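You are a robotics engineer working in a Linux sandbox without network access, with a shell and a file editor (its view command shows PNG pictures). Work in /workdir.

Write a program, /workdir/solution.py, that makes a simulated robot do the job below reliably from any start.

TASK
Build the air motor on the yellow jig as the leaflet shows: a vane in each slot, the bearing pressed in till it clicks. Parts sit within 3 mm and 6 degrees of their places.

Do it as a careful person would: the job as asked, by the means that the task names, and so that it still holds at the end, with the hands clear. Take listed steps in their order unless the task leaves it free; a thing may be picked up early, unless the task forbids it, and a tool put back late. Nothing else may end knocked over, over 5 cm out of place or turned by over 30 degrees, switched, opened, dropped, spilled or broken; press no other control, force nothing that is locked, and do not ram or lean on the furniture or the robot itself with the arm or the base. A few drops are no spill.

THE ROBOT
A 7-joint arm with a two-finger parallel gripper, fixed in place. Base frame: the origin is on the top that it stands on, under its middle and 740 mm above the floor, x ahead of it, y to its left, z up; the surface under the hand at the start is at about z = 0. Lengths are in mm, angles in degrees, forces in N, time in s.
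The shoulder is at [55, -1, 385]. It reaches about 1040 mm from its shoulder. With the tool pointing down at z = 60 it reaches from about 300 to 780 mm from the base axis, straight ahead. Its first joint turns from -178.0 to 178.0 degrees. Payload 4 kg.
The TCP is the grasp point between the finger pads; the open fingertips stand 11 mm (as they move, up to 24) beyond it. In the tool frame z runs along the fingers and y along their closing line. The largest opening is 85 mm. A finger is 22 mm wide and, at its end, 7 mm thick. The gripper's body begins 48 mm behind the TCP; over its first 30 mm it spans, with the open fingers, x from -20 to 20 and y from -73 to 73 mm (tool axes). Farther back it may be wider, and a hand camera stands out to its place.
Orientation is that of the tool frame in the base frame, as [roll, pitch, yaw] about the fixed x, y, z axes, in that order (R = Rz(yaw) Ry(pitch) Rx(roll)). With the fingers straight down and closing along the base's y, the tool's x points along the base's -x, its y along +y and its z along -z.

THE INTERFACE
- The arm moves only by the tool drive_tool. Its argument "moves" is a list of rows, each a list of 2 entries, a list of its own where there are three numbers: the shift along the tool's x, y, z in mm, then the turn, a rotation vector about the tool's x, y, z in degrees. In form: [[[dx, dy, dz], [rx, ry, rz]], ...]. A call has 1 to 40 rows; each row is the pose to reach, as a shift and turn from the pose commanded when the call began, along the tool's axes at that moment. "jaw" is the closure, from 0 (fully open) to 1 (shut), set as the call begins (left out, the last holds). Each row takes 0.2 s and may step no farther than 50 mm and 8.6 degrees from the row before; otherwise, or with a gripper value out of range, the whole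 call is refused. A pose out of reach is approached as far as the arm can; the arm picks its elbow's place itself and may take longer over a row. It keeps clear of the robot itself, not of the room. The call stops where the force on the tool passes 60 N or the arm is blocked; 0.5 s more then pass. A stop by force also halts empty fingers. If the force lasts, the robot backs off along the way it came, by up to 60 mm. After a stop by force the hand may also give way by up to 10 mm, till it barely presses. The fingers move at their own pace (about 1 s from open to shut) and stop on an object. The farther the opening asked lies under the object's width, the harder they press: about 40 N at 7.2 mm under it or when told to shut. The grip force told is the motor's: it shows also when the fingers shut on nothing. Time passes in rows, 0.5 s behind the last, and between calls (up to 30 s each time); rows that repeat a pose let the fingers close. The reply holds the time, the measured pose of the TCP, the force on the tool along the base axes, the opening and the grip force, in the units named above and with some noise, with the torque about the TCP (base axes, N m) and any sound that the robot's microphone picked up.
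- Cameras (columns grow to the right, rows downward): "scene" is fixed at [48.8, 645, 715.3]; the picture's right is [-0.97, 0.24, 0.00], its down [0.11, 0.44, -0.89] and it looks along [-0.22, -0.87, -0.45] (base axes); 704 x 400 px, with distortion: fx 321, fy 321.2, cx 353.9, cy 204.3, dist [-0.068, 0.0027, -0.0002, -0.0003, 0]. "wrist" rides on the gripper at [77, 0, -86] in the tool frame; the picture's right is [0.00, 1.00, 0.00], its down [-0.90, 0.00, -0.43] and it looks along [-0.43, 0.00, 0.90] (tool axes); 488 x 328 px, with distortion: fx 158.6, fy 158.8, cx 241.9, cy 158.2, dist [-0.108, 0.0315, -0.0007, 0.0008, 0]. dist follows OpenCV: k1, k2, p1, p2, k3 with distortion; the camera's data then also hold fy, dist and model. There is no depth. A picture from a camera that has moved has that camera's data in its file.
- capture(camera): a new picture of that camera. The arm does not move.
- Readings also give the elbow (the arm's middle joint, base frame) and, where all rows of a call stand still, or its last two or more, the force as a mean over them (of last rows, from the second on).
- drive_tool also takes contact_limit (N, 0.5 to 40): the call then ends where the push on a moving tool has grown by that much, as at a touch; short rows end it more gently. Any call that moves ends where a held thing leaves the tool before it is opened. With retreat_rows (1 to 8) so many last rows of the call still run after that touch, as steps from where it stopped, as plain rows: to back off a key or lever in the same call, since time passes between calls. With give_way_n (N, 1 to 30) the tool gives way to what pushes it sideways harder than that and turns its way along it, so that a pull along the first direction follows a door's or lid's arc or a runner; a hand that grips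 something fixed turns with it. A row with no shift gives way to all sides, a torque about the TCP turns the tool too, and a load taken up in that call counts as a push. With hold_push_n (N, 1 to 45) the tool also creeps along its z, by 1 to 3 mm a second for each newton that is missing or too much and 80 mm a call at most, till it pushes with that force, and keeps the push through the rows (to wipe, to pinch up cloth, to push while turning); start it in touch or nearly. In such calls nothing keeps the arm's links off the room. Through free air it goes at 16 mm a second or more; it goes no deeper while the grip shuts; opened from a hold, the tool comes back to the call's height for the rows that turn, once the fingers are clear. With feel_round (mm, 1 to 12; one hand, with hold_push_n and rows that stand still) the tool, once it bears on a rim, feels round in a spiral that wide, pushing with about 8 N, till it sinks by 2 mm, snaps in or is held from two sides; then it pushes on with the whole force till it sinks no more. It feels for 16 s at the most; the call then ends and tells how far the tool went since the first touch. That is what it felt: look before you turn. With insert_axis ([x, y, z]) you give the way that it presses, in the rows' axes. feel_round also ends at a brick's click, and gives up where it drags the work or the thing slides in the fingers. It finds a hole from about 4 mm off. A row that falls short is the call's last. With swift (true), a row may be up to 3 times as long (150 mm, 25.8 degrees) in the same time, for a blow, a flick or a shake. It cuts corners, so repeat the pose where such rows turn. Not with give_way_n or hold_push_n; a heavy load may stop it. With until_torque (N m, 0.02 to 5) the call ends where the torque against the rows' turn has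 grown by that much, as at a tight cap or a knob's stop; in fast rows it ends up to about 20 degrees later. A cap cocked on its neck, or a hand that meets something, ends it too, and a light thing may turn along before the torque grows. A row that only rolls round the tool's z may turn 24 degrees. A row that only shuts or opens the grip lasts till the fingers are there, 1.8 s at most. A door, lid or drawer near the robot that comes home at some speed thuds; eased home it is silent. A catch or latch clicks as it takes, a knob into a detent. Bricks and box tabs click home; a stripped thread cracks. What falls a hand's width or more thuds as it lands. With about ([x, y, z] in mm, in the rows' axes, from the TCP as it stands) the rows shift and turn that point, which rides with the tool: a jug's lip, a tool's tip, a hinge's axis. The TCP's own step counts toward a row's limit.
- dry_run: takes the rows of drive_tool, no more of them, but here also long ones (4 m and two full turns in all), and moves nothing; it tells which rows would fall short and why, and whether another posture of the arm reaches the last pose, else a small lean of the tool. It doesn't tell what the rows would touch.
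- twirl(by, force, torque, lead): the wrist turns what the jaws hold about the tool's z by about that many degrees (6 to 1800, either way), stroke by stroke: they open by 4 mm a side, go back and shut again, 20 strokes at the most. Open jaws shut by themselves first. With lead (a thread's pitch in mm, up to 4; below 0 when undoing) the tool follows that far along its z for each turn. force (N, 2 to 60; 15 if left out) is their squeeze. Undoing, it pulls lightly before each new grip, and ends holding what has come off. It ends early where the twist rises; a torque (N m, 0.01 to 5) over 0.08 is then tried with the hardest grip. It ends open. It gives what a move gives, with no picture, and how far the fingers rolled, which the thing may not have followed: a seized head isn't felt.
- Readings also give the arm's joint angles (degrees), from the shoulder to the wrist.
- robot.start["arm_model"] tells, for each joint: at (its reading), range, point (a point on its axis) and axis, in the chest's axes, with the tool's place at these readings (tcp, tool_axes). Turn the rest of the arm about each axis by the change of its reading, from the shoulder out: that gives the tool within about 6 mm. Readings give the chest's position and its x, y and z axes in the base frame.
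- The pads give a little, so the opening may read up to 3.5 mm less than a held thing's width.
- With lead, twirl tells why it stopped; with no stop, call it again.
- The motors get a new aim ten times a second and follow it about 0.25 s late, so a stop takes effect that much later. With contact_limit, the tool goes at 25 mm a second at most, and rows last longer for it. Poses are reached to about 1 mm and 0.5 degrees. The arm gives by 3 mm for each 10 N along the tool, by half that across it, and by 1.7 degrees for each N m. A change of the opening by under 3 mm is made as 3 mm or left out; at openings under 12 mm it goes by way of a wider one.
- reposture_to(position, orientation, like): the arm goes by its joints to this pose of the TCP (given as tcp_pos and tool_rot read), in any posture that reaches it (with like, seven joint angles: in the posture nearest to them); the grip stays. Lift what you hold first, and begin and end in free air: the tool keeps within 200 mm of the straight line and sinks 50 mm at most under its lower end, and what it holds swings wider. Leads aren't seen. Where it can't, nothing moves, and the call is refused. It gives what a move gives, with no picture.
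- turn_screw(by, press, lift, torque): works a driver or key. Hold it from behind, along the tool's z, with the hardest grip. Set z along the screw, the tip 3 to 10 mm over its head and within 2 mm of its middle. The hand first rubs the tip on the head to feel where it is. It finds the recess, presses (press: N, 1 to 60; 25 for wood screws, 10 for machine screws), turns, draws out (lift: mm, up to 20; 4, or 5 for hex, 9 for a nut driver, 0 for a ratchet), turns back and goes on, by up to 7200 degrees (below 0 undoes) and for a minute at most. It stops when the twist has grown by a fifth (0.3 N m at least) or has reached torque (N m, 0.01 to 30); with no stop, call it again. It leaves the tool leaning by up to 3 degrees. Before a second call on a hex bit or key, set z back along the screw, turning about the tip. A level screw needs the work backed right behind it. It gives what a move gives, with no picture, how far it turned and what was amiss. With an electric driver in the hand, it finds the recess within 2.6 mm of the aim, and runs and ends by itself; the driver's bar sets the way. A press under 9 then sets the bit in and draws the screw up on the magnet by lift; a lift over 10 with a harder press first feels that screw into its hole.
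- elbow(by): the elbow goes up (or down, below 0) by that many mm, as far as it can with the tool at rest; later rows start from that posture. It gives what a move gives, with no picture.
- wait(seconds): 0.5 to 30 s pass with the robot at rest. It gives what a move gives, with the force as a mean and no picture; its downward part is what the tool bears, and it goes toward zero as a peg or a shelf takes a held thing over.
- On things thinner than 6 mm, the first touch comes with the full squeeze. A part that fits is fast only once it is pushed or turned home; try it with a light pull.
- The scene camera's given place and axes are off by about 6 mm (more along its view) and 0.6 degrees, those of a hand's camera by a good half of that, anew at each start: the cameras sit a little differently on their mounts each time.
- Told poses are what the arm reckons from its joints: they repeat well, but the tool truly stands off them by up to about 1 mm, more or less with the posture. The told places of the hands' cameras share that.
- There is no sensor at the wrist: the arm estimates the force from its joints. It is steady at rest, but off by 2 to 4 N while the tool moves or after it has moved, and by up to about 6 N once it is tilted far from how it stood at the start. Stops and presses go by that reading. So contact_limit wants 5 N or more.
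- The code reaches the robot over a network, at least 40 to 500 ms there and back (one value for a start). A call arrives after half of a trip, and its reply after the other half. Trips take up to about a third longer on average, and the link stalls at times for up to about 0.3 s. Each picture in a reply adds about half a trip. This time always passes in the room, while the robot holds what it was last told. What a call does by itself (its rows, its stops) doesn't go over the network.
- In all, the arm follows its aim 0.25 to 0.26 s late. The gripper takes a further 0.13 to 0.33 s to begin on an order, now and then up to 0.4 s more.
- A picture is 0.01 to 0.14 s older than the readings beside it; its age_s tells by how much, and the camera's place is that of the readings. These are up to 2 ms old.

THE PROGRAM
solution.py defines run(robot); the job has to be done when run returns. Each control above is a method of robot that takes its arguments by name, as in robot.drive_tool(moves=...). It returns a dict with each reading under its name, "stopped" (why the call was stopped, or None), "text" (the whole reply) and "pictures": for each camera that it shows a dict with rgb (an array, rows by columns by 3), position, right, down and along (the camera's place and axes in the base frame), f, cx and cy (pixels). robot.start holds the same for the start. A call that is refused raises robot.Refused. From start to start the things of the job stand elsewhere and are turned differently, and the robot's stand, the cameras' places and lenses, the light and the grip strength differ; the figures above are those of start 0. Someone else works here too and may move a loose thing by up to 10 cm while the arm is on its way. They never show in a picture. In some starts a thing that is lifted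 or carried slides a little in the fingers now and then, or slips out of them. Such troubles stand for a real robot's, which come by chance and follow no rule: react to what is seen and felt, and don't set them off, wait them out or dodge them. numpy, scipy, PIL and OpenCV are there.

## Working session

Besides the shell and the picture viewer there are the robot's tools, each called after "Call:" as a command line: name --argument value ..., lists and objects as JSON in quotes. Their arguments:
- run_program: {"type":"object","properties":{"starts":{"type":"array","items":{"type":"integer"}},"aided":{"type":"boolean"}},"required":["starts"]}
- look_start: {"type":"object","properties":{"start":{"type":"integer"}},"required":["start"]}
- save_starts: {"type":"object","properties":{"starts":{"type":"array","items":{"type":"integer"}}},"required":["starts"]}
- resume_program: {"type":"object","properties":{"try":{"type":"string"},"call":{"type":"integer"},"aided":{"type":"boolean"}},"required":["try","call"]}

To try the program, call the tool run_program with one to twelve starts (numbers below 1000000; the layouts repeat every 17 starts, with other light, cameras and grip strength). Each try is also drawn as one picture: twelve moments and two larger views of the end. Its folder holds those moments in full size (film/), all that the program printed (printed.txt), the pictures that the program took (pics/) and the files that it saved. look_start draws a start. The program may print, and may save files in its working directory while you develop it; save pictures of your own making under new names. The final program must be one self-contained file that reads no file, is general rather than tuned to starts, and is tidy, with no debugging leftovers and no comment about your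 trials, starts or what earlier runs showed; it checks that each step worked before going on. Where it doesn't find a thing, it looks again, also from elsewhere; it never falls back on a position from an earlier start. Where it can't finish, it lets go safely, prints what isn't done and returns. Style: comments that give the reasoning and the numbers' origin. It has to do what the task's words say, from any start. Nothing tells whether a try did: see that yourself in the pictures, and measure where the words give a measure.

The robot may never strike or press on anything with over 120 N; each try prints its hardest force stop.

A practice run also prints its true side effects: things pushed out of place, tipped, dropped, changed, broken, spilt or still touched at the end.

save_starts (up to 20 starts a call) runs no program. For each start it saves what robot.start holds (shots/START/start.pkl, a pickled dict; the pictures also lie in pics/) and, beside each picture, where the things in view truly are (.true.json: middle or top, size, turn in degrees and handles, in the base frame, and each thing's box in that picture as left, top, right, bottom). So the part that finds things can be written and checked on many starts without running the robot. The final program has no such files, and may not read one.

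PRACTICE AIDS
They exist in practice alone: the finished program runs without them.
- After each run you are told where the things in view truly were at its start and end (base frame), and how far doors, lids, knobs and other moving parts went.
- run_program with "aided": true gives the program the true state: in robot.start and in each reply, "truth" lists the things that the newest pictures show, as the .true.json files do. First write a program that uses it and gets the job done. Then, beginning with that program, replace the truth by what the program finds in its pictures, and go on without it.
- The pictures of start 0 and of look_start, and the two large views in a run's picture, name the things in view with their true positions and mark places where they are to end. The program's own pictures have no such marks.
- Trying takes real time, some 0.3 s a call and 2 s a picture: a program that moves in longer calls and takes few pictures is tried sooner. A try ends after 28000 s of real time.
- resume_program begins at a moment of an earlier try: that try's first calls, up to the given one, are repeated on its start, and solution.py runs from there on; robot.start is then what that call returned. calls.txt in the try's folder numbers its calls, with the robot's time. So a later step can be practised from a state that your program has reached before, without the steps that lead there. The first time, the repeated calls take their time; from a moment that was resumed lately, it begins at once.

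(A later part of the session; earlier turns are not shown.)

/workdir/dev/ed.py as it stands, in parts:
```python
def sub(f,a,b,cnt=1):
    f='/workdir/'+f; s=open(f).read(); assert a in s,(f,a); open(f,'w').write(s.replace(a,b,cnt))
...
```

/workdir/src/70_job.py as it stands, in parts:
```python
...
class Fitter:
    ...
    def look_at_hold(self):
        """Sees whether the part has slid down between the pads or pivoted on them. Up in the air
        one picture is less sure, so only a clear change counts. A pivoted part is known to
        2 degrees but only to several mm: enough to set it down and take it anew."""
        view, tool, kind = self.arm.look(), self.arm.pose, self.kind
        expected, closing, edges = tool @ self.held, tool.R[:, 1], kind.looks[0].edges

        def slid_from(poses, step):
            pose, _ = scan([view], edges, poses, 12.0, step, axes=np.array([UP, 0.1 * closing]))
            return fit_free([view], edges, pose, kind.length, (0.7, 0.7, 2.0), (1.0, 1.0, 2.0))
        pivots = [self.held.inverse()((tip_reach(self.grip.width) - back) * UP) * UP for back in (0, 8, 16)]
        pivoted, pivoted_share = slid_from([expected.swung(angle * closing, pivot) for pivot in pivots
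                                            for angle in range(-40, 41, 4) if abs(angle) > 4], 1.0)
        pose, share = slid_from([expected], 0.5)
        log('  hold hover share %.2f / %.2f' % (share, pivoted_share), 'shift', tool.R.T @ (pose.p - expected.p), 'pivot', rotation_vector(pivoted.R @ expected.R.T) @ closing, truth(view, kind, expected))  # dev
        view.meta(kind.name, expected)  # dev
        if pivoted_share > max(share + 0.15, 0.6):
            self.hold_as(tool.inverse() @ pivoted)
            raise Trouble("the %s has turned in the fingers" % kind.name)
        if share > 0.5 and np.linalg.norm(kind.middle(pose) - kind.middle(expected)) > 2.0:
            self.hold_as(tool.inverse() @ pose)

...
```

```bash
cd /workdir && python3 - <<'E'
exec(open('dev/ed.py').read())
sub('src/70_job.py','if abs(angle) > 4], 1.0)','if abs(angle) > 8], 1.0)')
sub('src/70_job.py','max(share + 0.15, 0.6)','max(share + 0.18, 0.6)')
E
cat dev/dv.py | head -40; time python3 dev/t67.py
```

```text
import glob,pickle,json,time,sys,os
exec(''.join(open(f).read() for f in sorted(glob.glob('/workdir/src/[1-8]*.py'))))
np.set_printoptions(suppress=True,linewidth=200)
def old(d,n,mount=np.zeros(6)):
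    o=pickle.load(open(f'{d}/snap_{n}.pkl','rb')); return View(o['pictures']['wrist'],o['arm']['tcp_pos'],o['arm']['gripper_width'],mount)
def startview(s):
    o=pickle.load(open(f'shots/{s}/start.pkl','rb')); return View(o['pictures']['wrist'],o['tcp_pos'],o['gripper_width'],np.zeros(6))
def show(ims,cols,name='dev/m.png'):
    L=[np.clip(i,0,255).astype(np.uint8) for i in ims]
    H=max(i.shape[0] for i in L); W=max(i.shape[1] for i in L)
    L=[np.pad(i,((0,H-i.shape[0]),(0,W-i.shape[1]),(0,0))) for i in L]
    while len(L)%cols: L.append(np.zeros_like(L[0]))
    cv2.imwrite(name,np.vstack([np.hstack(L[i:i+cols]) for i in range(0,len(L),cols)])[:,:,::-1])
def crop(v,c,half,sc,marks=(),text='',gamma=1.):
    c=np.int32(np.round(c)); M=np.array([[sc,0,sc*(half-c[0])],[0,sc,sc*(half-c[1])]],float)
    im=cv2.warpAffine(v.rgb,M,(int(2*half*sc),)*2,flags=cv2.INTER_CUBIC); im=(255*(im.clip(0,255)/255)**gamma).astype(np.uint8)
    for uv in marks:
        for q in uv: cv2.circle(im,tuple(np.int32(np.round((q-c+half)*sc*16))),12,(0,255,0),-1,cv2.LINE_AA,4)
    cv2.putText(im,str(text),(4,16),0,.5,(255,255,0),1,cv2.LINE_AA); return im
def marks(v,model,pose):
    out=[]
    for e in model:
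        p,n,s=edge_in_view(v,e,pose); out.append(p[s])
    return out
def ortho(v,pose,half,res):
    g=np.arange(-half,half+1e-6,res); X,Y=np.meshgrid(g,-g)
    uv=v.project(pose(np.stack([X,Y,0*X],-1))).astype(np.float32); return cv2.remap(v.rgb,uv[...,0],uv[...,1],cv2.INTER_CUBIC)
def snapview(f,mount=None):
    o=pickle.load(open(f,'rb')); v=View(o['pictures']['wrist'],o['arm']['tcp_pos'],o['arm']['gripper_width'],o['mount'] if mount is None else mount); v.truth=o.get('truth') or []; v.name=os.path.basename(f)[5:-4]; v.arm=o['arm']; return v
class Data:
    def __init__(s,n):
        s.n=n; s.d=[d for d in glob.glob(f'runs/01[123]_start{n}')][0]
        p,y,s.mount=pickle.load(open(s.d+'/jig.pkl','rb')); s.jig=standing(*p,y)
        s.survey=[snapview(f) for f in sorted(glob.glob(s.d+'/snap_*survey.pkl'))]
        s.T={}; s.vanes={}
        for v in s.survey:
            for t in v.truth:
                if t['name']=='fibre vane': s.vanes[tuple(t['centre'])]=t
                else: s.T[t['name']]=t
    def close(s,k): return [snapview(f) for f in sorted(glob.glob(s.d+f'/snap_{k}[0-9].pkl'))]
030_1/ 020 rotor tilt  1: 0.64 / 0.64 t 1 r0.2 z-0.3 
030_1/ 026 cylin tilt  0: 0.85 / 0.54 t 1 r0.6 z-0.8 
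030_17 028 cylin tilt  0: 0.81 / 0.66 t 1 r1.2 z+0.2 
030_17 029 cylin tilt  1: 0.83 / 0.46 t 1 r0.9 z+0.0 
030_17 030 cylin tilt  0: 0.86 / 0.38 t 0 r0.7 z+0.9 
040_23 039 cylin tilt  0: 0.91 / 0.40 t 1 r0.1 z-0.1 
040_24 025 cylin tilt  0: 0.88 / 0.55 t 1 r1.7 z-0.3 
041_31 020 rotor tilt  1: 0.59 / 0.65 t 1 r0.6 z-0.5 
041_31 021 rotor tilt  2: 0.63 / 0.63 t 2 r1.8 z-0.3 
041_35 020 rotor tilt  1: 0.57 / 0.57 t 1 r0.7 z-1.1 
041_35 021 rotor tilt  1: 0.61 / 0.53 t 3 r1.5 z-0.8 
042_33 020 rotor tilt  1: 0.61 / 0.63 t 1 r0.6 z-1.6 
042_36 020 rotor tilt  0: 0.55 / 0.63 t 0 r0.5 z-1.7 
042_36 021 rotor tilt  2: 0.69 / 0.49 t 0 r0.6 z-1.7 
042_41 020 rotor tilt  1: 0.85 / 0.63 t 1 r0.7 z-0.6 
043_45 020 rotor tilt 19: 0.47 / 0.94 t18 r4.3 z+0.7 TURNED
043_45 021 rotor tilt 29: 0.34 / 0.79 t26 r4.1 z-0.2 TURNED
043_45 022 rotor tilt 29: 0.31 / 0.80 t28 r10.5 z+2.4 TURNED
043_46 025 cylin tilt  0: 0.80 / 0.31 t 1 r0.3 z-1.1 
043_51 020 rotor tilt  1: 0.59 / 0.53 t 1 r1.4 z+0.6 
043_51 021 rotor tilt  1: 0.69 / 0.67 t 1 r1.9 z+0.5 
045_61 020 rotor tilt  1: 0.73 / 0.62 t 1 r1.1 z+0.1 
047_67 020 rotor tilt  1: 0.75 / 0.77 t 1 r0.9 z+1.1 
048_77 031 rotor tilt 31: 0.33 / 0.83 t32 r0.9 z-1.2 TURNED
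048_77 032 rotor tilt 37: 0.32 / 0.90 t36 r0.3 z-0.4 TURNED
048_77 033 rotor tilt 35: 0.36 / 0.88 t35 r0.8 z+1.4 TURNED
048_77 061 cylin tilt  0: 0.85 / 0.54 t 2 r1.2 z+1.6 
049_67 020 rotor tilt  1: 0.80 / 0.61 t 1 r0.9 z+0.7 
058_96 020 rotor tilt 19: 0.49 / 0.71 t20 r2.3 z+0.5 TURNED
058_96 021 rotor tilt 25: 0.39 / 0.72 t24 r7.1 z+2.2 TURNED
058_96 022 rotor tilt 33: 0.28 / 0.73 t32 r10.0 z+1.5 TURNED
058_96 120 end p tilt  7: 0.77 / 0.77 t 0 r0.5 z-1.9 
058_96 161 end p tilt  8: 0.72 / 0.68 t 1 r0.7 z+1.5 
058_96 162 end p tilt  9: 0.63 / 0.75 t 0 r0.9 z+2.2 
058_96 163 end p tilt 17: 0.52 / 0.81 t17 r0.4 z+0.7 TURNED
(677.5, -372.7) 40 [-210.   10.] [ 678.4 -373.2   27.4]
(413, -400) 40 [-225.    0.] [ 413.  -400.    25.8]
(300, -100) 40 [-195.  -10.] [299.  -99.7  27.4]
(780, -400) 40 [-195.   30.] [ 776.  -398.9   28.1]
real	0m12.382s
user	0m17.308s
sys	0m0.384s
```

```bash
cd /workdir && cat src/10_head.py src/36_kinds.py
```

```text
"""Builds the air motor on the yellow jig, in the leaflet's order: rotor, cylinder,
six vanes, end plate, bearing.

Everything is found with the hand camera. Its mount is off by several millimetres,
so it is first calibrated on the jig. Parts are then measured by fitting their edges,
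on the bench and again in the fingers, and each one is felt into place.
Lengths are in mm, angles in degrees, forces in N.
"""
from collections import namedtuple
from contextlib import suppress
from dataclasses import dataclass
from functools import lru_cache

import cv2
import numpy as np
from scipy import ndimage
from scipy.spatial.transform import Rotation

# The jig, measured by touch and from close pictures. Its x runs along the base plate,
# its y to the back of the bench; the dowel pin stands in front, on the label's side.
JIG_HALF = (65.3, 42.2)
JIG_BASE_TOP = 8.0
JIG_FLOOR = 42.0            # the grey plate that the motor stands on
JIG_RIM_TOP, JIG_RIM_R = 47.0, 33.0
PIN_AT, PIN_TOP = 23.0, 92.0

# The parts, from close pictures. Each has its origin in the middle of its underside,
# z up and, if it has a dowel hole, that hole at y = -PIN_AT like the jig's pin.
ROTOR_R, PINION_LEN, ROTOR_FACE, ROTOR_LEN = 17.7, 22.0, 60.0, 76.0
SLOT_WIDTH, SHAFT_R, PINION_R = 4.0, 5.0, 6.3
SHAFT_MIDDLE = (ROTOR_FACE + ROTOR_LEN) / 2
CYLINDER_R, CYLINDER_LEN, BORE_R, BORE_SHIFT = 27.0, 38.0, 21.0, 2.4
PLATE_R, BOSS_R, PLATE_FLANGE, PLATE_LEN = 27.0, 16.4, 7.0, 15.0
BEARING_R, BEARING_LEN = 13.0, 8.0
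VANE_WIDTH, VANE_THICK, VANE_LEN = 10.0, 3.0, 38.0
VANE_PLACE = 12.7           # a vane's middle from the rotor's axis, when flush with its side
RACK_HALF, RACK_TOP, RACK_PITCH, RACK_FLOOR = (110.0, 20.0), 19.0, 36.0, 6.0
BLOCK_HALF, BLOCK_TOP = (40.0, 35.0), 29.0      # a wooden block that the job doesn't need
MOTOR_FACE = JIG_FLOOR + CYLINDER_LEN   # top of rotor body, vanes and cylinder when home

# The robot, from its description and its arm model.
STAND_R = 125.0             # its round foot, from pictures
JAW_SPAN = 85.0
FINGER_HALF = 11.0
CAMERA_AT = np.array([77.0, 0.0, -86.0])
CAMERA_AXES = np.array([[0.0, 1.0, 0.0], [-0.9023, 0.0, -0.431], [-0.431, 0.0, 0.9023]])

ORIGIN, UP = np.zeros(3), np.array([0.0, 0.0, 1.0])


class Stuck(Exception):
    """The job can't go on; the message says what was seen or felt."""


class Trouble(Stuck):
    """A step did not work out, but may be tried again."""


class Missed(Trouble):
    """The fingers didn't get hold of a part."""


# ---------------------------------------------------------------- geometry

def turn(axis, angle):
    return Rotation.from_euler(axis, angle, degrees=True).as_matrix()


def rotation(vector):
    return Rotation.from_rotvec(vector, degrees=True).as_matrix()


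def rotation_vector(matrix):
    return Rotation.from_matrix(matrix).as_rotvec(degrees=True)


def wrap(angle, period=360.0):
    return (angle + period / 2) % period - period / 2


def towards(angle):
    """Level unit vector(s) at a compass angle about z."""
    a = np.radians(angle)
    return np.stack([np.cos(a), np.sin(a), np.zeros_like(a)], -1)


def bearing_of(vector):
    return float(np.degrees(np.arctan2(vector[1], vector[0])))


def apart(a, b):
    """Level distance between two points."""
    return float(np.hypot(a[0] - b[0], a[1] - b[1]))


class Pose:
    """A place p and axes R; `a @ b` chains poses, `a(points)` maps points."""

    def __init__(self, p=(0.0, 0.0, 0.0), R=np.eye(3)):
        self.p, self.R = np.array(p, float), R

    def __matmul__(self, other):
        return Pose(self.p + self.R @ other.p, self.R @ other.R)

    def __call__(self, points):
        return np.asarray(points, float) @ self.R.T + self.p

    def inverse(self):
        return Pose(-self.R.T @ self.p, self.R.T)

    def shifted(self, by):
        return Pose(self.p + by, self.R)

    def at_height(self, z):
        return Pose([self.p[0], self.p[1], z], self.R)

    def swung(self, vector, pivot):
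        """Turned by a rotation vector in the base axes, about one of its own points."""
        return Pose(self(pivot), rotation(vector) @ self.R) @ Pose(-pivot)

    @property
    def yaw(self):
        return bearing_of(self.R[:, 0])


def differ(a, b, shift, angle):
    """Whether two poses are more than this shift or this angle apart."""
    return np.linalg.norm(a.p - b.p) > shift or np.linalg.norm(rotation_vector(a.R.T @ b.R)) > angle


def standing(x, y, z, yaw=0.0):
    return Pose([x, y, z], turn("z", yaw))


def lying(point, along, direction, roll, pitch=0.0):
    """A part on its side, its top end pointing in that compass direction. The point is
    on its axis, `along` from its underside."""
    axes = turn("z", direction) @ turn("y", 90.0 - pitch) @ turn("z", roll)
    return Pose(point - along * axes[:, 2], axes)


def is_upright(pose):
    return pose.R[2, 2] > 0.999


def is_lying(pose):
    return abs(pose.R[2, 2]) < 0.5


def is_overturned(pose):
    return pose.R[2, 2] < -0.5


def hand(p, heading, tilt=0.0):
    """The tool pointing down, its camera looking towards `heading`. A positive tilt,
    about the closing line, leans the wrist that way and brings the camera over the TCP."""
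    return Pose(p, turn("z", heading) @ turn("y", tilt) @ np.diag([-1.0, 1.0, -1.0]))


def heading_and_tilt(pose):
    heading = bearing_of(pose.R[:, 1]) - 90.0
    fingers = pose.R[:, 2]
    return heading, float(np.degrees(np.arctan2(-fingers @ towards(heading), -fingers[2])))


def tip_reach(opening):
    """How far the fingertips stand beyond the TCP. They swing on 57 mm links;
    the curve matches touches on the bench at five openings to 0.2 mm."""
    swing = np.arcsin((opening / 2 - 5.4) / 57.15)
    return 24.3 - 57.15 * (1 - np.cos(swing)) * 0.975


def hand_boxes(opening):
    """The gripper as boxes (low corner, high corner) in the tool frame: its body, and on
    each side the fingertip, the finger, its knuckle and the outer link that bulges above it."""
    half, tip = opening / 2, tip_reach(opening)
    boxes = [((-20, -40, -78), (20, 40, -48)), ((-38, -42, -110), (38, 42, -72))]
    for low, high in (((-FINGER_HALF, half, tip - 10), (FINGER_HALF, half + 7, tip)),
                      ((-FINGER_HALF, half, tip - 38), (FINGER_HALF, half + 14, tip - 10)),
                      ((-18, half, -60), (18, half + 32, tip - 36)),
                      ((-12, half, -100), (12, 66 + half / 5, -42))):
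        boxes.append((low, high))
        boxes.append(((low[0], -high[1], low[2]), (high[0], -low[1], high[2])))
    return boxes


def corners(low, high):
    return np.array([[x, y, z] for x in (low[0], high[0]) for y in (low[1], high[1])
                     for z in (low[2], high[2])], float)



# ---------------------------------------------------------------- the parts, and how to hold them

# A way to hold a part: its width there, the opening on the way to it, the height in the part
# of the fingertips' lowest corner, how much higher their edge may cross the part's axis when
# the hand leans, and the headings in the part's frame that it can be held from.
Hold = namedtuple("Hold", "width opening height slack headings")
# The same for a part on its side: how far under its axis that corner goes, and where along it.
SideHold = namedtuple("SideHold", "width opening depth height")
Grip = namedtuple("Grip", "width opening pose cost")    # pose: the tool's, in the part's frame
ALL_ROUND = range(0, 360, 15)


@dataclass(eq=False)
class Kind:
    name: str
    looks: tuple
    period: int         # the turn after which it fits again
    sections: tuple     # (radius, top) of the cylinders that it consists of
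    home: float         # the height of its underside when it is built in
    release: float      # ... and when the fingers let go of it
    holds: tuple        # the best one first

    @property
    def length(self):
        return self.sections[-1][1]

    def middle(self, pose):
        return pose(self.length / 2 * UP)

    def hull(self, pose):
        """Points that the part lies between; a round one's also cover its faces."""
        if self is VANE:
            return pose(corners((-VANE_WIDTH / 2, -VANE_THICK / 2, 0), (VANE_WIDTH / 2, VANE_THICK / 2, VANE_LEN)))
        disc = np.vstack([share * towards(np.arange(0.0, 360.0, 22.5)) for share in (1.0, 0.4)])
        lows = [0.0] + [top for _, top in self.sections]
        return pose(np.vstack([radius * disc + z * UP
                               for (radius, top), low in zip(self.sections, lows) for z in (low, top)]))


# The fingers have to end above the jig's rim (47) for the rotor and the cylinder.
ROTOR = Kind("rotor", ROTOR_LOOKS, 60, ((PINION_R, PINION_LEN), (ROTOR_R, ROTOR_FACE), (SHAFT_R, ROTOR_LEN)),
             JIG_FLOOR - PINION_LEN, JIG_FLOOR - PINION_LEN,
             (Hold(35.4, 56, 34, 8, ALL_ROUND), Hold(35.4, 46, 42, 4, ALL_ROUND)))
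CYLINDER = Kind("cylinder", CYLINDER_LOOKS, 360, ((CYLINDER_R, CYLINDER_LEN),), JIG_FLOOR, JIG_FLOOR,
                (Hold(54, 74, 14, 8, ALL_ROUND), Hold(54, 64, 22, 4, ALL_ROUND)))
PLATE = Kind("end plate", PLATE_LOOKS, 360, ((PLATE_R, PLATE_FLANGE), (BOSS_R, PLATE_LEN)),
             MOTOR_FACE, MOTOR_FACE, (Hold(32.8, 46, 8, 2, ALL_ROUND), Hold(54, 68, 1.5, 2, ALL_ROUND)))
# The pads ride up over a bearing unless they cover about 4.5 of its 8, so they are set to cover 5 to 6.
# They end just above the plate's boss, so the bearing is only started in that, and drops from there.
BEARING = Kind("bearing", BEARING_LOOKS, 30, ((BEARING_R, BEARING_LEN),),
               MOTOR_FACE + PLATE_FLANGE, MOTOR_FACE + PLATE_LEN - 1.7,
               (Hold(26, 40, 2, 1, ALL_ROUND), Hold(26, 33, 2, 1, ALL_ROUND)))
# A vane ends flush with the rotor, so it always drops the last of its way. Held well down by its
# edges, it is let go 9 deep in its slot, with the fingers above the shaft (96).
VANE = Kind("vane", (), 180, ((VANE_WIDTH / 2, VANE_LEN),), JIG_FLOOR, MOTOR_FACE - 9,
            (Hold(VANE_WIDTH, 22, 27, 2, (90, 270)),))
SIDE_HOLDS = {ROTOR: SideHold(35.4, 52, 12.0, 50.0), CYLINDER: SideHold(54, 72, 12.0, 25.0)}
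FLIP = 110.0    # the most that the hand can turn a part over in one hold
# After that drop it may bounce outward. So where the bore leaves it room to, it is only nipped by
# its faces and taken down till the fingertips are just above the rotor. The pads need about
# 4.5 of it to hold on; the rest of the nip allows for the arm's error and a little sliding.
VANE_NIP = 7.0
LOW_RELEASE = JIG_FLOOR + VANE_NIP + 0.8
END_FOR_END = Pose(VANE_LEN * UP, turn("x", 180.0))
ROTOR_REVERSED = Pose((PINION_LEN + ROTOR_FACE) * UP, turn("x", 180.0))     # its body stays in place


def by_corner(corner, side, heading, lean, width):
    """The tool's pose that has a corner of the fingertips at this point: that towards the
    heading for side = 1, the other for side = -1."""
    axes = hand((0, 0, 0), heading, lean).R
    return Pose(corner - axes @ [-side * FINGER_HALF, 0.0, tip_reach(width)], axes)


def upright_grips(holds):
    """The hand leans about its closing line, so that the pads stay flat on the part."""
    for rank, hold in enumerate(holds):
        for lean in (0, 10, -10, 20, -20, 30, -30, 40, -40, 50):
            side, slope = np.copysign(1, lean), np.radians(abs(lean))
            out = min(FINGER_HALF * np.cos(slope), hold.slack / max(np.tan(slope), 1e-3))
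            for heading in hold.headings:
                corner = side * out * towards(heading) + hold.height * UP
                yield Grip(hold.width, hold.opening, by_corner(corner, side, heading, lean, hold.width),
                           3.0 * rank + (lean / 15.0) ** 2)


def nips():
    """A vane by its faces, with the fingers so far to one side that they pass the rotor's shaft."""
    height = VANE_LEN - VANE_NIP + tip_reach(VANE_THICK)
    for side in (-1, 1):
        for heading in (0.0, 180.0):
            yield Grip(VANE_THICK, 14.0, hand([6.5 * side, 0.0, height], heading), 20.0)


def side_grips(hold, sky):
    """Grips on a lying part that has the heading `sky` of its own frame uppermost. With the hand
    leaning towards the part's top end, the turn that stands the part up leaves the hand leaning
    the other way, still above the work."""
    for lean in (30, 45, 60, 75, 90, 105, 120):
        # Beyond the upright, the fingertips' other corner is the lower one.
        side, height = (-1, hold.height) if lean <= 90 else (1, hold.height - 2 * FINGER_HALF)
        corner = -hold.depth * towards(sky) + height * UP
        for way, heading in ((1, sky), (-1, sky + 180.0)):
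            yield Grip(hold.width, hold.opening,
                       by_corner(corner, way * side, heading, way * lean, hold.width),
                       ((lean - 90) / 25.0) ** 2)


def end_grips(middle, sky, depth, offset=0.0):
    """Grips on the end faces of a lying vane, cylinder or rotor body, which are all as long.
    They work close beside a wall, but only for moving the part into the open."""
    flat = Pose(middle * UP, np.c_[towards(sky + 90.0), UP, towards(sky)])
    for heading in (0.0, 180.0):
        yield Grip(VANE_LEN, VANE_LEN + 10.0, flat @ hand([offset, 0.0, tip_reach(VANE_LEN) - depth], heading),
                   3.0 + abs(offset) / 3)


def lying_round_grips(kind, pose):
    """On the end faces the fingertips stay 8 above the axis, to clear the rotor's pinion."""
    sky = bearing_of(pose.R[2])
    yield from side_grips(SIDE_HOLDS[kind], sky)
    for lean in (0, 20, -20, 40, -40):
        yield from end_grips(max(kind.sections)[1] - CYLINDER_LEN / 2, sky + lean, -8.0)


def fallen_vane_grips(pose):
    """A vane lies flat or on edge, and either end may become its top."""
    sky = 90.0 * round(bearing_of(pose.R[2]) / 90.0)
    width, depth = (VANE_WIDTH, VANE_THICK / 2 - 0.4) if sky % 180 else (VANE_THICK, VANE_WIDTH / 2 - 1.5)
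    for grip in side_grips(SideHold(width, width + 11.0, depth, VANE_LEN - 3.5), sky):
        yield grip
        yield grip._replace(pose=END_FOR_END @ standing(0, 0, 0, -2 * sky) @ grip.pose)
    for offset in (0.0, -5.0, 5.0, -9.0, 9.0):
        yield from end_grips(VANE_LEN / 2, sky, depth, offset)


def presses_on(pose):
    """Ways to set the shut fingertips on a lying vane: flat and reaching past its axis by
    so much, or with a corner. Where it leans on something, its lower end is the best place."""
    half_height = np.abs(pose.R[2, :2]) @ (VANE_WIDTH / 2, VANE_THICK / 2)
    for along in (6.0, VANE_LEN / 2, VANE_LEN - 6.0):
        top = pose(along * UP) + half_height * UP
        for rank, (lean, past) in enumerate(((0, 11), (0, 4), (0, 0), (20, 0), (-20, 0), (40, 0), (-40, 0))):
            side = np.copysign(1, lean)
            for heading in ALL_ROUND:
                tool = by_corner(top + past * towards(heading), side, heading, lean, 0.0)
                yield Grip(0.0, 0.0, pose.inverse() @ tool, rank + top[2] + abs(along - VANE_LEN / 2) / 10)


def overturned_plate_grips():
    """By the rim: with the hand leaning as far as it can, so that it can then swing furthest;
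    or, to bring the plate to where there is room for that, like an upright part."""
    on_boss = Pose(PLATE_LEN * UP, turn("x", 180.0))
    for heading in ALL_ROUND:
        yield Grip(54, 68, on_boss @ by_corner(2.0 * UP - 3.0 * towards(heading), 1, heading, FLIP / 2, 54), 0.0)
    for grip in upright_grips([Hold(54, 68, 3, 2, ALL_ROUND)]):
        yield grip._replace(pose=on_boss @ grip.pose)


def grips_on(kind, pose):
    if kind is VANE:
        return list(fallen_vane_grips(pose)) if is_lying(pose) else [*upright_grips(kind.holds), *nips()]
    if is_lying(pose) and kind in SIDE_HOLDS:
        return list(lying_round_grips(kind, pose))
    return list(overturned_plate_grips() if is_overturned(pose) else upright_grips(kind.holds))


# ---------------------------------------------------------------- keeping clear

# Something to keep clear of: a rectangle, grown by a radius, and all that lies under its top.
Solid = namedtuple("Solid", "pose half radius top")


def post(pose, radius, top):
    return Solid(pose, (0.0, 0.0), radius, top)


def solids_of(kind, pose):
    if kind is not VANE and is_upright(pose):
        return [post(pose, radius, top) for radius, top in kind.sections]
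    middle = standing(*kind.middle(pose)[:2], 0.0, bearing_of(pose.R[:, 2]) if is_lying(pose) else pose.yaw)
    *half, top = np.abs(middle.inverse()(kind.hull(pose))).max(0)
    return [Solid(middle, half, 0.0, top)]


def beside_and_above(points, solid):
    local = (points - solid.pose.p) @ solid.pose.R
    beyond = np.maximum(np.abs(local[:, :2]) - solid.half, 0.0)
    return np.hypot(*beyond.T) - solid.radius, local[:, 2] - solid.top


def gap(points, solids):
    """The least room beside the points. Over a solid a millimetre counts as eight,
    because the fingers have to work just above the bench and the motor."""
    return min(np.maximum(beside, 8.0 * above).min()
               for beside, above in (beside_and_above(points, solid) for solid in solids))


def rise_over(points, solids):
    """How far the points must rise to pass 7 over the bench and 13 over or beside the solids,
    which allows for the corners that the arm cuts and for a part that has slid down a little.
    Farther from a solid the way falls off by 2 in 1."""
    rises = [7.0 - points[:, 2].min()]
    for solid in solids:
        beside, above = beside_and_above(points, solid)
        slope = solid.pose.R[2, 2]      # over a slanting top, rising gains less room
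        rises.append((13.0 - above - 2.0 * np.maximum(beside - 13.0, 0.0)).max() / slope)
    return max(rises)


@lru_cache(maxsize=None)
def hand_points(*openings):
    """Points all through the hand at these openings, with its camera and the wrist."""
    camera, wrist = ((35, -45, -120), (102, 45, -64)), ((-50, -50, -340), (50, 50, -110))
    points = []
    for low, high in [camera, wrist] + [box for w in openings for box in hand_boxes(w)]:
        spacing = 4.0 + max(10.0 - high[2], 0.0) / 8      # finest at the fingertips
        lines = [np.linspace(a, b, int((b - a) / spacing) + 2) for a, b in zip(low, high)]
        points.append(np.stack(np.meshgrid(*lines), -1).reshape(-1, 3))
    return np.vstack(points)
```

```bash
cd /workdir && bash dev/mk.sh && cat dev/hook.py && cat src/70_job.py
```

```text
built


# ---- dev hooks
import pickle as _pk, time as _time, sys as _sys
np.set_printoptions(suppress=True, linewidth=200, precision=1)
_N = [0]; _LOG = []
def log(*a):
    with open('log.txt', 'a') as f: print('[%d]' % _N[0], *a, file=f)
_print = print
def print(*a, **k):
    if 'file' in k or not str(a[0]).startswith('trying again'): _print(*a, **k)
    if 'file' not in k: log('PRINT', *a)
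_NAMES = {'rotor': 'slotted rotor', 'cylinder': 'motor cylinder', 'end plate': 'end plate', 'bearing': 'rotor bearing', 'vane': 'fibre vane'}
def truth(view, kind, pose):
    T = [t for t in view.truth or [] if t['name'] == _NAMES[kind.name]]
    if not T: return ''
    c = pose(kind.length / 2 * UP)
    t = min(T, key=lambda t: np.linalg.norm(c - t['centre']))
    return '| true-est %s yaw %.0f tilt %s' % (t['centre'] - c, wrap(t['yaw'] - pose.yaw, kind.period), t['tilt'])
def _look(self, name=None):
    o = self.robot.capture(camera="wrist")
    picture = o["pictures"]["wrist"]
    _N[0] += 1
    if name is None:
        f = _sys._getframe(1); names = []
        while f is not None and f.f_code.co_name != 'run' and len(names) < 2:
            if not f.f_code.co_name.startswith('<'): names.append(f.f_code.co_name)
            f = f.f_back
        name = '%03d_' % _N[0] + '-'.join(names)
    o['arm'] = {k: v for k, v in self.reply.items() if k != 'pictures'}; o['mount'] = self.mount
    _pk.dump(o, open(f'snap_{name}.pkl', 'wb'))
    v = View(picture, self.pose.p, self.opening, self.mount); v.name = name; v.truth = o.get('truth')
    def meta(kind, pose):
        o['meta'] = (kind, pose.p, pose.R); _pk.dump(o, open(f'snap_{name}.pkl', 'wb'))
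    v.meta = meta
    return v
Arm.look = _look
_note = Arm.note
def _note2(self, reply):
    _note(self, reply)
    if reply.get('heard'): log('  HEARD', reply['heard'], 't', reply['clock'])
Arm.note = _note2
def st(a, tag=''):
    r = a.reply
    log(tag, 'p', a.pose.p, 'err', a.pose.p - a.aim.p, 'F', r.get('mean force', r['wrist_force']), 'w', r['gripper_width'], r['grasp_force'], 't', r['clock'], (r['stopped'] or '')[:60])
def vanes_in(views, J):
    C = J.inverse(); T = {tuple(t['centre']): t for v in views for t in v.truth or [] if t['name'] == 'fibre vane'}
    R = [t['centre'] for v in views for t in v.truth or [] if t['name'] == 'slotted rotor']
    if not R: return ''
    return '| V ' + ' '.join('%d:%.1f' % (bearing_of(C(c)) % 360, apart(c, R[0])) + ('' if abs(c[2] - 61) < 1 else '@%.0f' % c[2]) for c in sorted(T, key=lambda c: bearing_of(C(c)) % 360) if apart(c, J.p) < 40)


# ---------------------------------------------------------------- handling

# Where to try a vane, along and across its slot. The steps are smaller than the play that
# it has even where the bore is narrowest: about 2 along the slot and 1 across it.
TAPS = sorted(((1.3 * i, 0.8 * j) for i in range(-2, 3) for j in range(-3, 4)),
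              key=lambda tap: np.hypot(*tap))[:21]
# How far a free vane creeps outward while the rotor turns by so many degrees, at any speed; from pictures.
CREEP = {0: 0.0, 60: 1.4, 120: 3.3, 180: 5.0}


def crowding(pose, grip, solids):
    """The cost of a hand pose for the little room round it; infinite if there is none."""
    room = gap(pose(hand_points(grip.width, grip.opening)), solids)
    return np.inf if room < 2.0 else 0.7 * max(10.0 - room, 0.0)


def plan(grips, pose, goals, solids):
    """The best grip for bringing a part from its pose to one of the goals, and that goal; or None."""
    options = []
    for grip in grips:
        cost = grip.cost + strain(pose @ grip.pose)
        if np.isfinite(cost):
            options += [(cost + strain(goal @ grip.pose), grip, goal) for goal in goals]
    best, least, at_pick = None, np.inf, {}
    for cost, grip, goal in sorted(options, key=lambda option: option[0]):
        if cost >= least:       # crowding, which is slow to work out, can only add to it
            break
        if id(grip) not in at_pick:
            at_pick[id(grip)] = crowding(pose @ grip.pose, grip, solids)
        cost += at_pick[id(grip)]
        if cost < least:
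            cost += crowding(goal @ grip.pose, grip, solids)
        if cost < least:
            best, least = (grip, goal), cost
    return best


class Fitter:
    """Takes parts from the bench and puts them into the motor."""

    def __init__(self, arm):
        self.arm = arm
        self.bench = Bench(arm)
        self.kind = self.grip = self.origin = None  # the part in hand, and where it was taken
        self.held = None                            # its pose in the tool frame
        self.missed = None                          # where a vane was last reached for in vain
        self.failures = []                          # the tool's poses in which a grip has failed
        self.lost = 0                               # fallen vanes that are left till the last

    def holding(self):
        return self.held is not None and abs(self.arm.opening - self.grip.width) < min(2.5, self.grip.width / 2)

    def check_hold(self):
        if not self.holding():
            raise Trouble("the %s is not in the fingers" % self.kind.name)

    def hold_as(self, held):
        self.held, self.arm.load = held, self.kind.hull(held)

    def take(self, kind, pose, grip):
        arm, goal = self.arm, pose @ grip.pose
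        self.kind, self.grip, self.origin = kind, grip, pose
        arm.travel(arm.raised(goal), jaw=closure(grip.opening))
        if kind is VANE and is_lying(pose):
            goal = goal.shifted(-1.5 * UP)      # so low a thing is only caught with the tips on the bench
        left = arm.lower(goal)
        log('take: left %.1f' % left, 'err', arm.pose.p - goal.p, 'F', arm.reply['wrist_force'])  # dev
        if left > 2.5:
            raise Missed("the fingers met something on the way to the " + kind.name)
        arm.jaws(0.0)
        held = arm.pose.inverse() @ pose
        # The fingers have pushed the part to their middle.
        self.hold_as(held.shifted([0.0, -kind.middle(held)[1], 0.0]))
        log('  shut', arm.opening)  # dev
        if not self.holding():
            raise Missed("the fingers didn't shut on the " + kind.name)
        if kind is not VANE and is_upright(pose):       # of others too little shows between the fingers
            self.look_at_grip()

    def look_at_grip(self):
        """Measures the part anew where it stands, as the fingers may have pushed it."""
        view, tool, edges = self.arm.look(), self.arm.pose, self.kind.looks[0].edges
        pose, share = fit_standing([view], edges, scan([view], edges, [tool @ self.held], 3.0, 0.5)[0], spin=3.0)
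        log('  hold first share %.2f' % share, truth(view, self.kind, pose))  # dev
        if share > 0.6:
            self.hold_as(tool.inverse() @ pose)

    def look_at_hold(self):
        """Sees whether the part has slid down between the pads or pivoted on them. Up in the air
        one picture is less sure, so only a clear change counts. A pivoted part is known to
        2 degrees but only to several mm: enough to set it down and take it anew."""
        view, tool, kind = self.arm.look(), self.arm.pose, self.kind
        expected, closing, edges = tool @ self.held, tool.R[:, 1], kind.looks[0].edges

        def slid_from(poses, step):
            pose, _ = scan([view], edges, poses, 12.0, step, axes=np.array([UP, 0.1 * closing]))
            return fit_free([view], edges, pose, kind.length, (0.7, 0.7, 2.0), (1.0, 1.0, 2.0))
        pivots = [self.held.inverse()((tip_reach(self.grip.width) - back) * UP) * UP for back in (0, 8, 16)]
        pivoted, pivoted_share = slid_from([expected.swung(angle * closing, pivot) for pivot in pivots
                                            for angle in range(-40, 41, 4) if abs(angle) > 8], 1.0)
        pose, share = slid_from([expected], 0.5)
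        log('  hold hover share %.2f / %.2f' % (share, pivoted_share), 'shift', tool.R.T @ (pose.p - expected.p), 'pivot', rotation_vector(pivoted.R @ expected.R.T) @ closing, truth(view, kind, expected))  # dev
        view.meta(kind.name, expected)  # dev
        if pivoted_share > max(share + 0.18, 0.6):
            self.hold_as(tool.inverse() @ pivoted)
            raise Trouble("the %s has turned in the fingers" % kind.name)
        if share > 0.5 and np.linalg.norm(kind.middle(pose) - kind.middle(expected)) > 2.0:
            self.hold_as(tool.inverse() @ pose)

    def carry(self, goal):
        """Brings the held part over a goal, and checks that it came along."""
        self.arm.carry(goal @ self.held.inverse(), self.bench.things(without=self.origin))
        self.check_hold()

    def let_go(self):
        """Opens and rises, and notes where to look for the part."""
        arm, bench, kind = self.arm, self.bench, self.kind
        bench.guesses[kind] = [arm.pose @ self.held if self.holding() else self.origin]
        bench.left_at_jig = kind is not VANE and self.held is not None and apart(arm.pose.p, bench.jig.p) < 80.0
        self.held, arm.load = None, np.zeros((0, 3))
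        arm.jaws(self.grip.opening)
        arm.move(arm.raised(arm.aim))

    def set_down(self, goal):
        self.carry(goal)
        self.arm.lower(goal.shifted(-2.0 * UP) @ self.held.inverse())
        self.let_go()

    def back_out(self):
        """After a failure, a part that is still held goes back to where it was, or else straight down."""
        arm = self.arm
        if self.holding():
            with suppress(Trouble):
                return self.set_down(self.origin)
        if self.holding():
            arm.lower(arm.aim.shifted(-arm.aim(arm.load)[:, 2].min() * UP))
        self.let_go()

    def set_in(self, goal):
        """Lowers the part to its goal. Where it comes to bear on a rim, the hand feels round."""
        arm, kind = self.arm, self.kind
        # Brought in a little to the back, the rotor need not be lifted over the dowel pin.
        self.carry(goal.shifted(20.0 * self.bench.jig.R[:, 1]) if kind is ROTOR else goal)
        for spin in (0.0, 2.5, -2.5):
            target = goal @ standing(0, 0, -1.5, spin) @ self.held.inverse()
            left = arm.lower(target) - 1.5
            log('set_in', kind.name, spin, 'left %.1f' % left, 'err', (arm.pose.p - target.p)[:2], 'F', arm.reply['wrist_force'])  # dev
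            for _ in range(2):
                if left > 2.5 and self.holding():
                    arm.feel_round(3.0, 8.0)
                    before, left = left, arm.pose.p[2] - target.p[2] - 1.5
                    log('  left %.1f' % left, 'err', (arm.pose.p - target.p)[:2])  # dev
                    if before - left < 2.0:
                        break
            self.check_hold()
            if left < 2.5:
                return self.let_go()
            arm.lift(4.0)
            self.look_at_hold()
        raise Trouble("the %s doesn't go in" % kind.name)

    def tap_in(self, goal):
        """Tries a vane at a slot and, while it lands on the lip, a little to each side."""
        arm = self.arm
        self.carry(goal)
        for along, across in TAPS:
            target = goal @ Pose([along, across, 0.0]) @ self.held.inverse()
            left = arm.lower(target)
            log('tap', (along, across), 'z %.0f' % goal.p[2], 'left %.1f' % left, 'F', goal.R.T @ arm.reply['wrist_force'])  # dev
            self.check_hold()
            if left < 5.0:      # on the lip it would be 9 at least
                return self.let_go()
            arm.lift(3.0)
        raise Trouble("the vane doesn't go into its slot")

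    def resting_poses(self, kind, pose):
        """Where a part can be put down to take it anew: a vane from the rack in another of its
        slots, anything else as it lies or stands now, but turned every way on a free spot."""
        bench = self.bench
        if kind is VANE and pose.R[2, 2] > 0.99:
            return [slot @ standing(0, 0, 0, yaw) for slot in bench.empty_slots() for yaw in (0, 180)]
        middle = kind.middle(pose)
        spot = bench.free_spot(middle) + (middle[2] - kind.hull(pose)[:, 2].min()) * UP
        return [standing(*spot, angle) @ pose.shifted(-middle) for angle in range(0, 360, 30)]

    def righted_poses(self, kind, pose):
        """Where to stand up a part that has tumbled. An overturned plate can't be turned all the
        way; let go at 70 degrees from flat, as low as the camera allows, it tips the rest."""
        poses, rise = [standing(*ORIGIN, yaw) for yaw in ALL_ROUND], 0.0
        if is_overturned(pose):
            poses = [swing @ Pose(R=turn("y", 180.0 - FLIP)) @ spin for swing in poses[::2] for spin in poses]
            rise = 22.0
        return over_ground(kind, poses, self.bench.free_spot(kind.middle(pose)), [rise])

    def grips(self, kind, pose):
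        """The grips on a part. Those like one that has failed cost more; so do those whose
        closing line slopes, as the hand comes straight down."""
        def extra(tool):
            return 8.0 * sum(not differ(tool, other, 12.0, 25.0) for other in self.failures) + 40.0 * abs(tool.R[2, 1])
        return [grip._replace(cost=grip.cost + extra(pose @ grip.pose)) for grip in grips_on(kind, pose)]

    def route(self, kind, pose, goals):
        """A grip and one of the goals; or, if no grip serves both for taking the part and for
        putting it in, a grip and a place to rest it where one does. None if neither exists."""
        solids = self.bench.solids(without=pose)
        grips = self.grips(kind, pose)
        return (plan(grips, pose, goals, solids)
                or plan(grips, pose, [rest for rest in self.resting_poses(kind, pose)
                                      if plan(grips_on(kind, rest), rest, goals, solids)], solids))

    def bring(self, kind, pose, route):
        """Takes a part and puts it at the route's end; if that fails, back on the bench."""
        if not route:
            raise Trouble("there is no room to take hold of the " + kind.name)
        grip, goal = route
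        log('route', kind.name, 'w', grip.width, grip.opening, 'to', goal.p, [(round(twist_of(p @ grip.pose)), round(heading_and_tilt(p @ grip.pose)[1])) for p in (pose, goal)])  # dev
        try:
            self.take(kind, pose, grip)
        except Trouble:
            self.failures.append(pose @ grip.pose)
            self.let_go()
            raise
        try:
            if kind is VANE and abs(goal.R[2, 2]) > 0.99:
                self.tap_in(goal)
            elif apart(goal.p, self.bench.jig.p) < 1.0:
                self.set_in(goal)
            else:
                self.set_down(goal)
        except Trouble:
            self.back_out()
            raise

    # ------------------------------------------------------------ the leaflet's steps

    def is_home(self, kind, pose):
        """A part gets this far down only with the pin and the shaft through their holes,
        so its height tells more than its turn, which the pin's end makes hard to see."""
        return (is_upright(pose) and apart(pose.p, self.bench.jig.p) < 3.5
                and kind.home - 3.5 < pose.p[2] < kind.release + 2.5)

    def fit_part(self, kind):
        """Brings a round part to the jig, until close pictures show it in its place."""
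        bench = self.bench
        goals = [bench.jig @ standing(0, 0, kind.release, yaw) for yaw in range(0, 360, kind.period)]
        for attempt in range(14):
            try:
                pose = bench.locate(kind)
                if self.is_home(kind, pose):
                    bench.built[kind] = standing(*bench.jig(kind.home * UP), pose.yaw)
                    return
                if kind is CYLINDER and attempt and is_upright(pose) and pose.p[2] < JIG_FLOOR:
                    bench.guesses[ROTOR] = [bench.built.pop(ROTOR)]     # a fall may have knocked it out
                    self.fit_part(ROTOR)
                # A tumbled part is first stood up and measured anew; but not the rotor,
                # which would have to balance on its pinion.
                direct = is_upright(pose) or kind is ROTOR
                self.bring(kind, pose, self.route(kind, pose, goals if direct else self.righted_poses(kind, pose)))
            except Trouble as trouble:
                print("trying again:", trouble)
        raise Stuck("the %s won't go into its place" % kind.name)

    def look_into_motor(self):
        """Gives a vane's place in each empty slot, for the rotor as it is turned now; each filled
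        slot's direction with how far its vane has strayed outward; and the place of a vane
        that has fallen across the motor, or None."""
        bench = self.bench
        rotor = bench.built[ROTOR]
        views = bench.views_of(rotor(ROTOR_FACE * UP))
        poses = [standing(*rotor.p, rotor.yaw + d) for d in range(-30, 30, 4)]
        seen, share = fit_standing(views, FILLED_ROTOR_EDGES, scan(views, FILLED_ROTOR_EDGES, poses, 1.5, 0.75)[0])
        if share < 0.45:
            raise Trouble("the rotor's slots can't be made out")
        bench.built[ROTOR] = standing(*rotor.p, seen.yaw)
        # The rotor's play in the jig is about as large as the pictures' error, so both count alike.
        face = (rotor.p + seen.p) / 2 + ROTOR_FACE * UP
        slots, strays, spots = [], [], []
        for yaw in seen.yaw + np.arange(0.0, 360.0, 60.0):
            radius = vane_in_slot(views, face, yaw)
            if radius is None:
                slots.append(standing(*face + VANE_PLACE * towards(yaw), yaw))
            else:
                strays.append((yaw, radius - VANE_PLACE))
            spots += [face + 14.0 * towards(yaw + 30.0), *face + 25.0 * towards(np.array([yaw, yaw + 30.0]))]
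        litter = np.array(spots)[warmth_on_motor(views, face, spots + VANE_THICK * UP).min(0) > 0.25]
        log('motor', (bench.jig.inverse() @ seen).p[:2], 'yaw %.1f' % wrap(seen.yaw - bench.jig.yaw, 60), 'share %.2f' % share, 'litter', len(litter), ['%d:%.1f' % ((y - bench.jig.yaw) % 360, s + VANE_PLACE) for y, s in strays], vanes_in(views, bench.jig))  # dev
        return slots, strays, litter.mean(0) if len(litter) else None

    def play(self, yaw):
        """How far the bore lets a vane stray outward in a slot that points this way."""
        return BORE_R + BORE_SHIFT * towards(yaw) @ self.bench.jig.R[:, 1] - VANE_PLACE - VANE_WIDTH / 2

    def drag(self, pose):
        """Draws a fallen vane 35 mm into the open, under the shut fingertips."""
        arm, solids = self.arm, self.bench.solids()
        hull = VANE.hull(pose)
        body = np.linspace(hull[::2], hull[1::2], 7).reshape(-1, 3)
        body[:, 2] = hull[:, 2].min() + VANE_THICK      # so that what it lies on doesn't count

        def room(way):
            return (sum(gap(body + share * way, solids) for share in (0.15, 0.5, 1.0))
                    - 0.1 * abs(apart(pose.p + way, SHOULDER) - 470.0))
        way = max(35.0 * towards(np.array(ALL_ROUND, float)), key=room)
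        route = plan(list(presses_on(pose)), pose, [pose.shifted(way)], solids)
        if not route:
            raise Trouble("there is no room to get at the fallen vane")
        start = pose @ route[0].pose
        arm.travel(arm.raised(start), jaw=1.0)
        arm.lower(start.shifted(-6.0 * UP))
        log('drag', way, 'lean %.0f' % heading_and_tilt(start)[1], 'left %.1f' % (arm.pose.p[2] - start.p[2]))  # dev
        arm.wipe(way, 8.0)
        log('  dragged', arm.pose.p - start.p, arm.reply['wrist_force'], arm.reply['stopped'])  # dev
        arm.move(arm.raised(arm.aim))
        log('  err', arm.pose.p - arm.aim.p)  # dev
        self.bench.guesses[VANE] = [route[1]]

    def bring_vane(self, pose, route):
        """Brings a vane along its route. If there is none, or if this vane has been missed
        at this same place before, a lying one is drawn elsewhere first."""
        bench, middle = self.bench, VANE.middle(pose)
        again = self.missed is not None and np.linalg.norm(middle - self.missed) < 4.0
        bench.guesses[VANE], self.missed = [pose], None
        if is_lying(pose) and (again or not route):
            return self.drag(pose)
        slot = {k for k, place in enumerate(bench.rack_slots()) if np.linalg.norm(place.p - pose.p) < 1.0}
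        try:
            self.bring(VANE, pose, route)
        except Missed:
            self.missed = middle
            if not again:       # the rack may just have been moved
                slot = set()
            raise
        finally:
            bench.racked -= slot

    def clear_motor(self, place):
        """Takes a vane that has fallen on the motor down to the bench."""
        pose = self.bench.measure(VANE, lying(place, VANE_LEN / 2, 0.0, 90.0))
        if pose:
            self.bring_vane(pose, plan(self.grips(VANE, pose), pose, self.resting_poses(VANE, pose),
                                       self.bench.solids()))
        return bool(pose)

    def next_vane(self, needed):
        """A vane that has fallen goes first, as it may be in the way. If it isn't to be found,
        it is looked for again when the rack is empty."""
        bench = self.bench
        if len(bench.racked) + self.lost < needed or not bench.racked:
            try:
                return bench.locate(VANE)
            except Stuck:
                if not bench.racked:
                    raise
                self.lost += 1
                bench.locate("rack")
        # The roomy slots come first and get the nearest vanes: only an upright hand can nip them.
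        return min(bench.racked_vanes(), key=lambda vane: apart(vane.p, SHOULDER))

    def fit_vane(self, slots):
        """Brings one vane to one of these slots, or a step on the way there."""
        bench = self.bench
        bench.locate("rack")
        slots = sorted(slots, key=lambda slot: self.play(slot.yaw))
        choices = [slot.at_height(VANE.release) for slot in slots]
        pose = self.next_vane(len(slots))
        if not is_lying(pose) and self.play(slots[-1].yaw) > 2.5:
            choices.insert(0, slots[-1].at_height(LOW_RELEASE))
        routes = (self.route(VANE, pose, [slot @ standing(0, 0, 0, yaw) @ end for yaw in (0, 180)
                                          for end in (Pose(), END_FOR_END)]) for slot in choices)
        self.bring_vane(pose, next(filter(None, routes), None))
        bench.guesses[VANE] = [pose for pose in bench.guesses[VANE] if apart(pose.p, bench.jig.p) > BORE_R]

    def tucking_turn(self, strays):
        """A vane that has bounced outward can't be gripped again, but the bore pushes it back in
        when the rotor takes it to the narrow side. Gives the turn that does most for the worst
        vane. One that seems under 2 out is surely within 3, as pictures tell this to about 0.5."""
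        def worst(angle):
            return max(min(stray + CREEP[abs(angle)], self.play(yaw + angle)) for yaw, stray in strays)
        if not strays or worst(0) < 2.0:
            return 0
        return min(range(-180, 181, 60), key=lambda angle: worst(angle) + 0.2 * (angle != 0))

    def turn_rotor(self, angle):
        """Turns the rotor by its shaft. Open by 16, the fingers pass inside the dowel pin.
        The shaft lags by about 3 in 100. Vanes that rub on the bore end askew in their slots,
        so the turn goes 3 degrees too far and comes back, which sets them straight."""
        arm, top = self.arm, self.bench.built[ROTOR](ROTOR_LEN * UP)
        start = hand(top + (tip_reach(2 * SHAFT_R) - 10.0) * UP, bearing_of(top - SHOULDER) + 180.0 - angle / 2)
        arm.travel(arm.raised(start), jaw=closure(16.0))
        try:
            if arm.lower(start) > 2.5:
                raise Trouble("the fingers met something on the way to the shaft")
            arm.jaws(0.0)
            log('turn %.0f' % angle, 'w', arm.opening, 'err', arm.pose.p - start.p, 'F', arm.reply['wrist_force'], arm.reply['ft_torque'])  # dev
            extra = np.copysign(3.0, angle)
            for spin in (1.03 * angle + extra, -extra):
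                end = Pose(start.p, turn("z", spin) @ arm.aim.R)
                arm.drive(rows(arm.aim, end, 20.0, spin) + [end], until_torque=0.4)
                log('  turned', arm.pose.p - start.p, round(wrap(arm.pose.yaw - end.yaw), 1), 'F', arm.reply['wrist_force'], arm.reply['ft_torque'])  # dev
        finally:
            arm.jaws(16.0)
            arm.move(arm.raised(arm.aim))

    def fit_vanes(self):
        """Fills the slots till the pictures show a vane in each, and in its place. The rotor is
        kept within 2 degrees of its place, since the vanes' own play adds up to 4 to that."""
        bench = self.bench
        for _ in range(40):
            try:
                slots, strays, litter = self.look_into_motor()
                askew = wrap(bench.built[ROTOR].yaw - bench.jig.yaw, 60.0)
                tuck = self.tucking_turn(strays)
                if litter is not None and self.clear_motor(litter):
                    continue
                if tuck or abs(askew) > 2.0:
                    self.turn_rotor(tuck - askew)
                elif slots:
                    self.fit_vane(slots)
                else:
                    if max(stray for _, stray in strays) > 3.0:
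                        print("Not done: a vane stands out of its slot by over 3 mm, and can't be tucked in.")
                    return
            except Trouble as trouble:
                print("trying again:", trouble)
        raise Stuck("not all six vanes are in")

    def press_bearing(self):
        """Presses with a fingertip on either side of the shaft, till the bearing clicks."""
        arm, opening = self.arm, 15.0
        top = self.bench.jig((MOTOR_FACE + PLATE_LEN + tip_reach(opening)) * UP)
        for twist in (0.0, 90.0, -45.0):
            home = hand(top, bearing_of(top - SHOULDER) + 180.0 + twist)
            arm.travel(arm.raised(home), jaw=closure(opening))
            arm.lower(home.shifted(-UP))
            log('press: touch %.1f' % (arm.pose.p[2] - home.p[2]), 'err', (arm.pose.p - home.p)[:2])  # dev
            clicked = self.push(home)
            arm.move(arm.raised(home))
            if clicked:
                return
        raise Stuck("the bearing doesn't click")

    def push(self, home):
        """The arm gives about 1 mm for 2 N, so aiming lower and lower raises the force slowly."""
        arm = self.arm
        for _ in range(20):
            step = arm.aim.inverse() @ home.at_height(arm.aim.p[2] - 2.0)
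            arm.order(arm.robot.drive_tool, moves=[[step.p.tolist(), [0, 0, 0]]] * 3)
            arm.aim = arm.pose if arm.reply["stopped"] else arm.aim.shifted(arm.aim.R @ step.p)
            log('  push', arm.pose.p - home.p, arm.reply['wrist_force'], arm.reply.get('heard', ''))  # dev
            if "snap" in str(arm.reply.get("heard")):
                return True
            if arm.reply["stopped"] or abs(arm.reply["wrist_force"][2]) > 53.0:
                break
        return False


def run(robot):
    arm = Arm(robot)
    todo = ["rotor", "cylinder", "vanes", "end plate", "bearing", "pressing the bearing in"]
    try:
        fitter = Fitter(arm)
        for step in (lambda: fitter.fit_part(ROTOR), lambda: fitter.fit_part(CYLINDER), fitter.fit_vanes,
                     lambda: fitter.fit_part(PLATE), lambda: fitter.fit_part(BEARING), fitter.press_bearing):
            step()
            todo.pop(0)
        print("All parts are in, and the bearing has clicked.")
    except Stuck as stuck:
        print("Stopped: %s. Not done: %s." % (stuck, ", ".join(todo)))
    with suppress(Trouble):
        arm.move(drawn_in(arm.raised(arm.aim, 200.0)), jaw=0.0)
```

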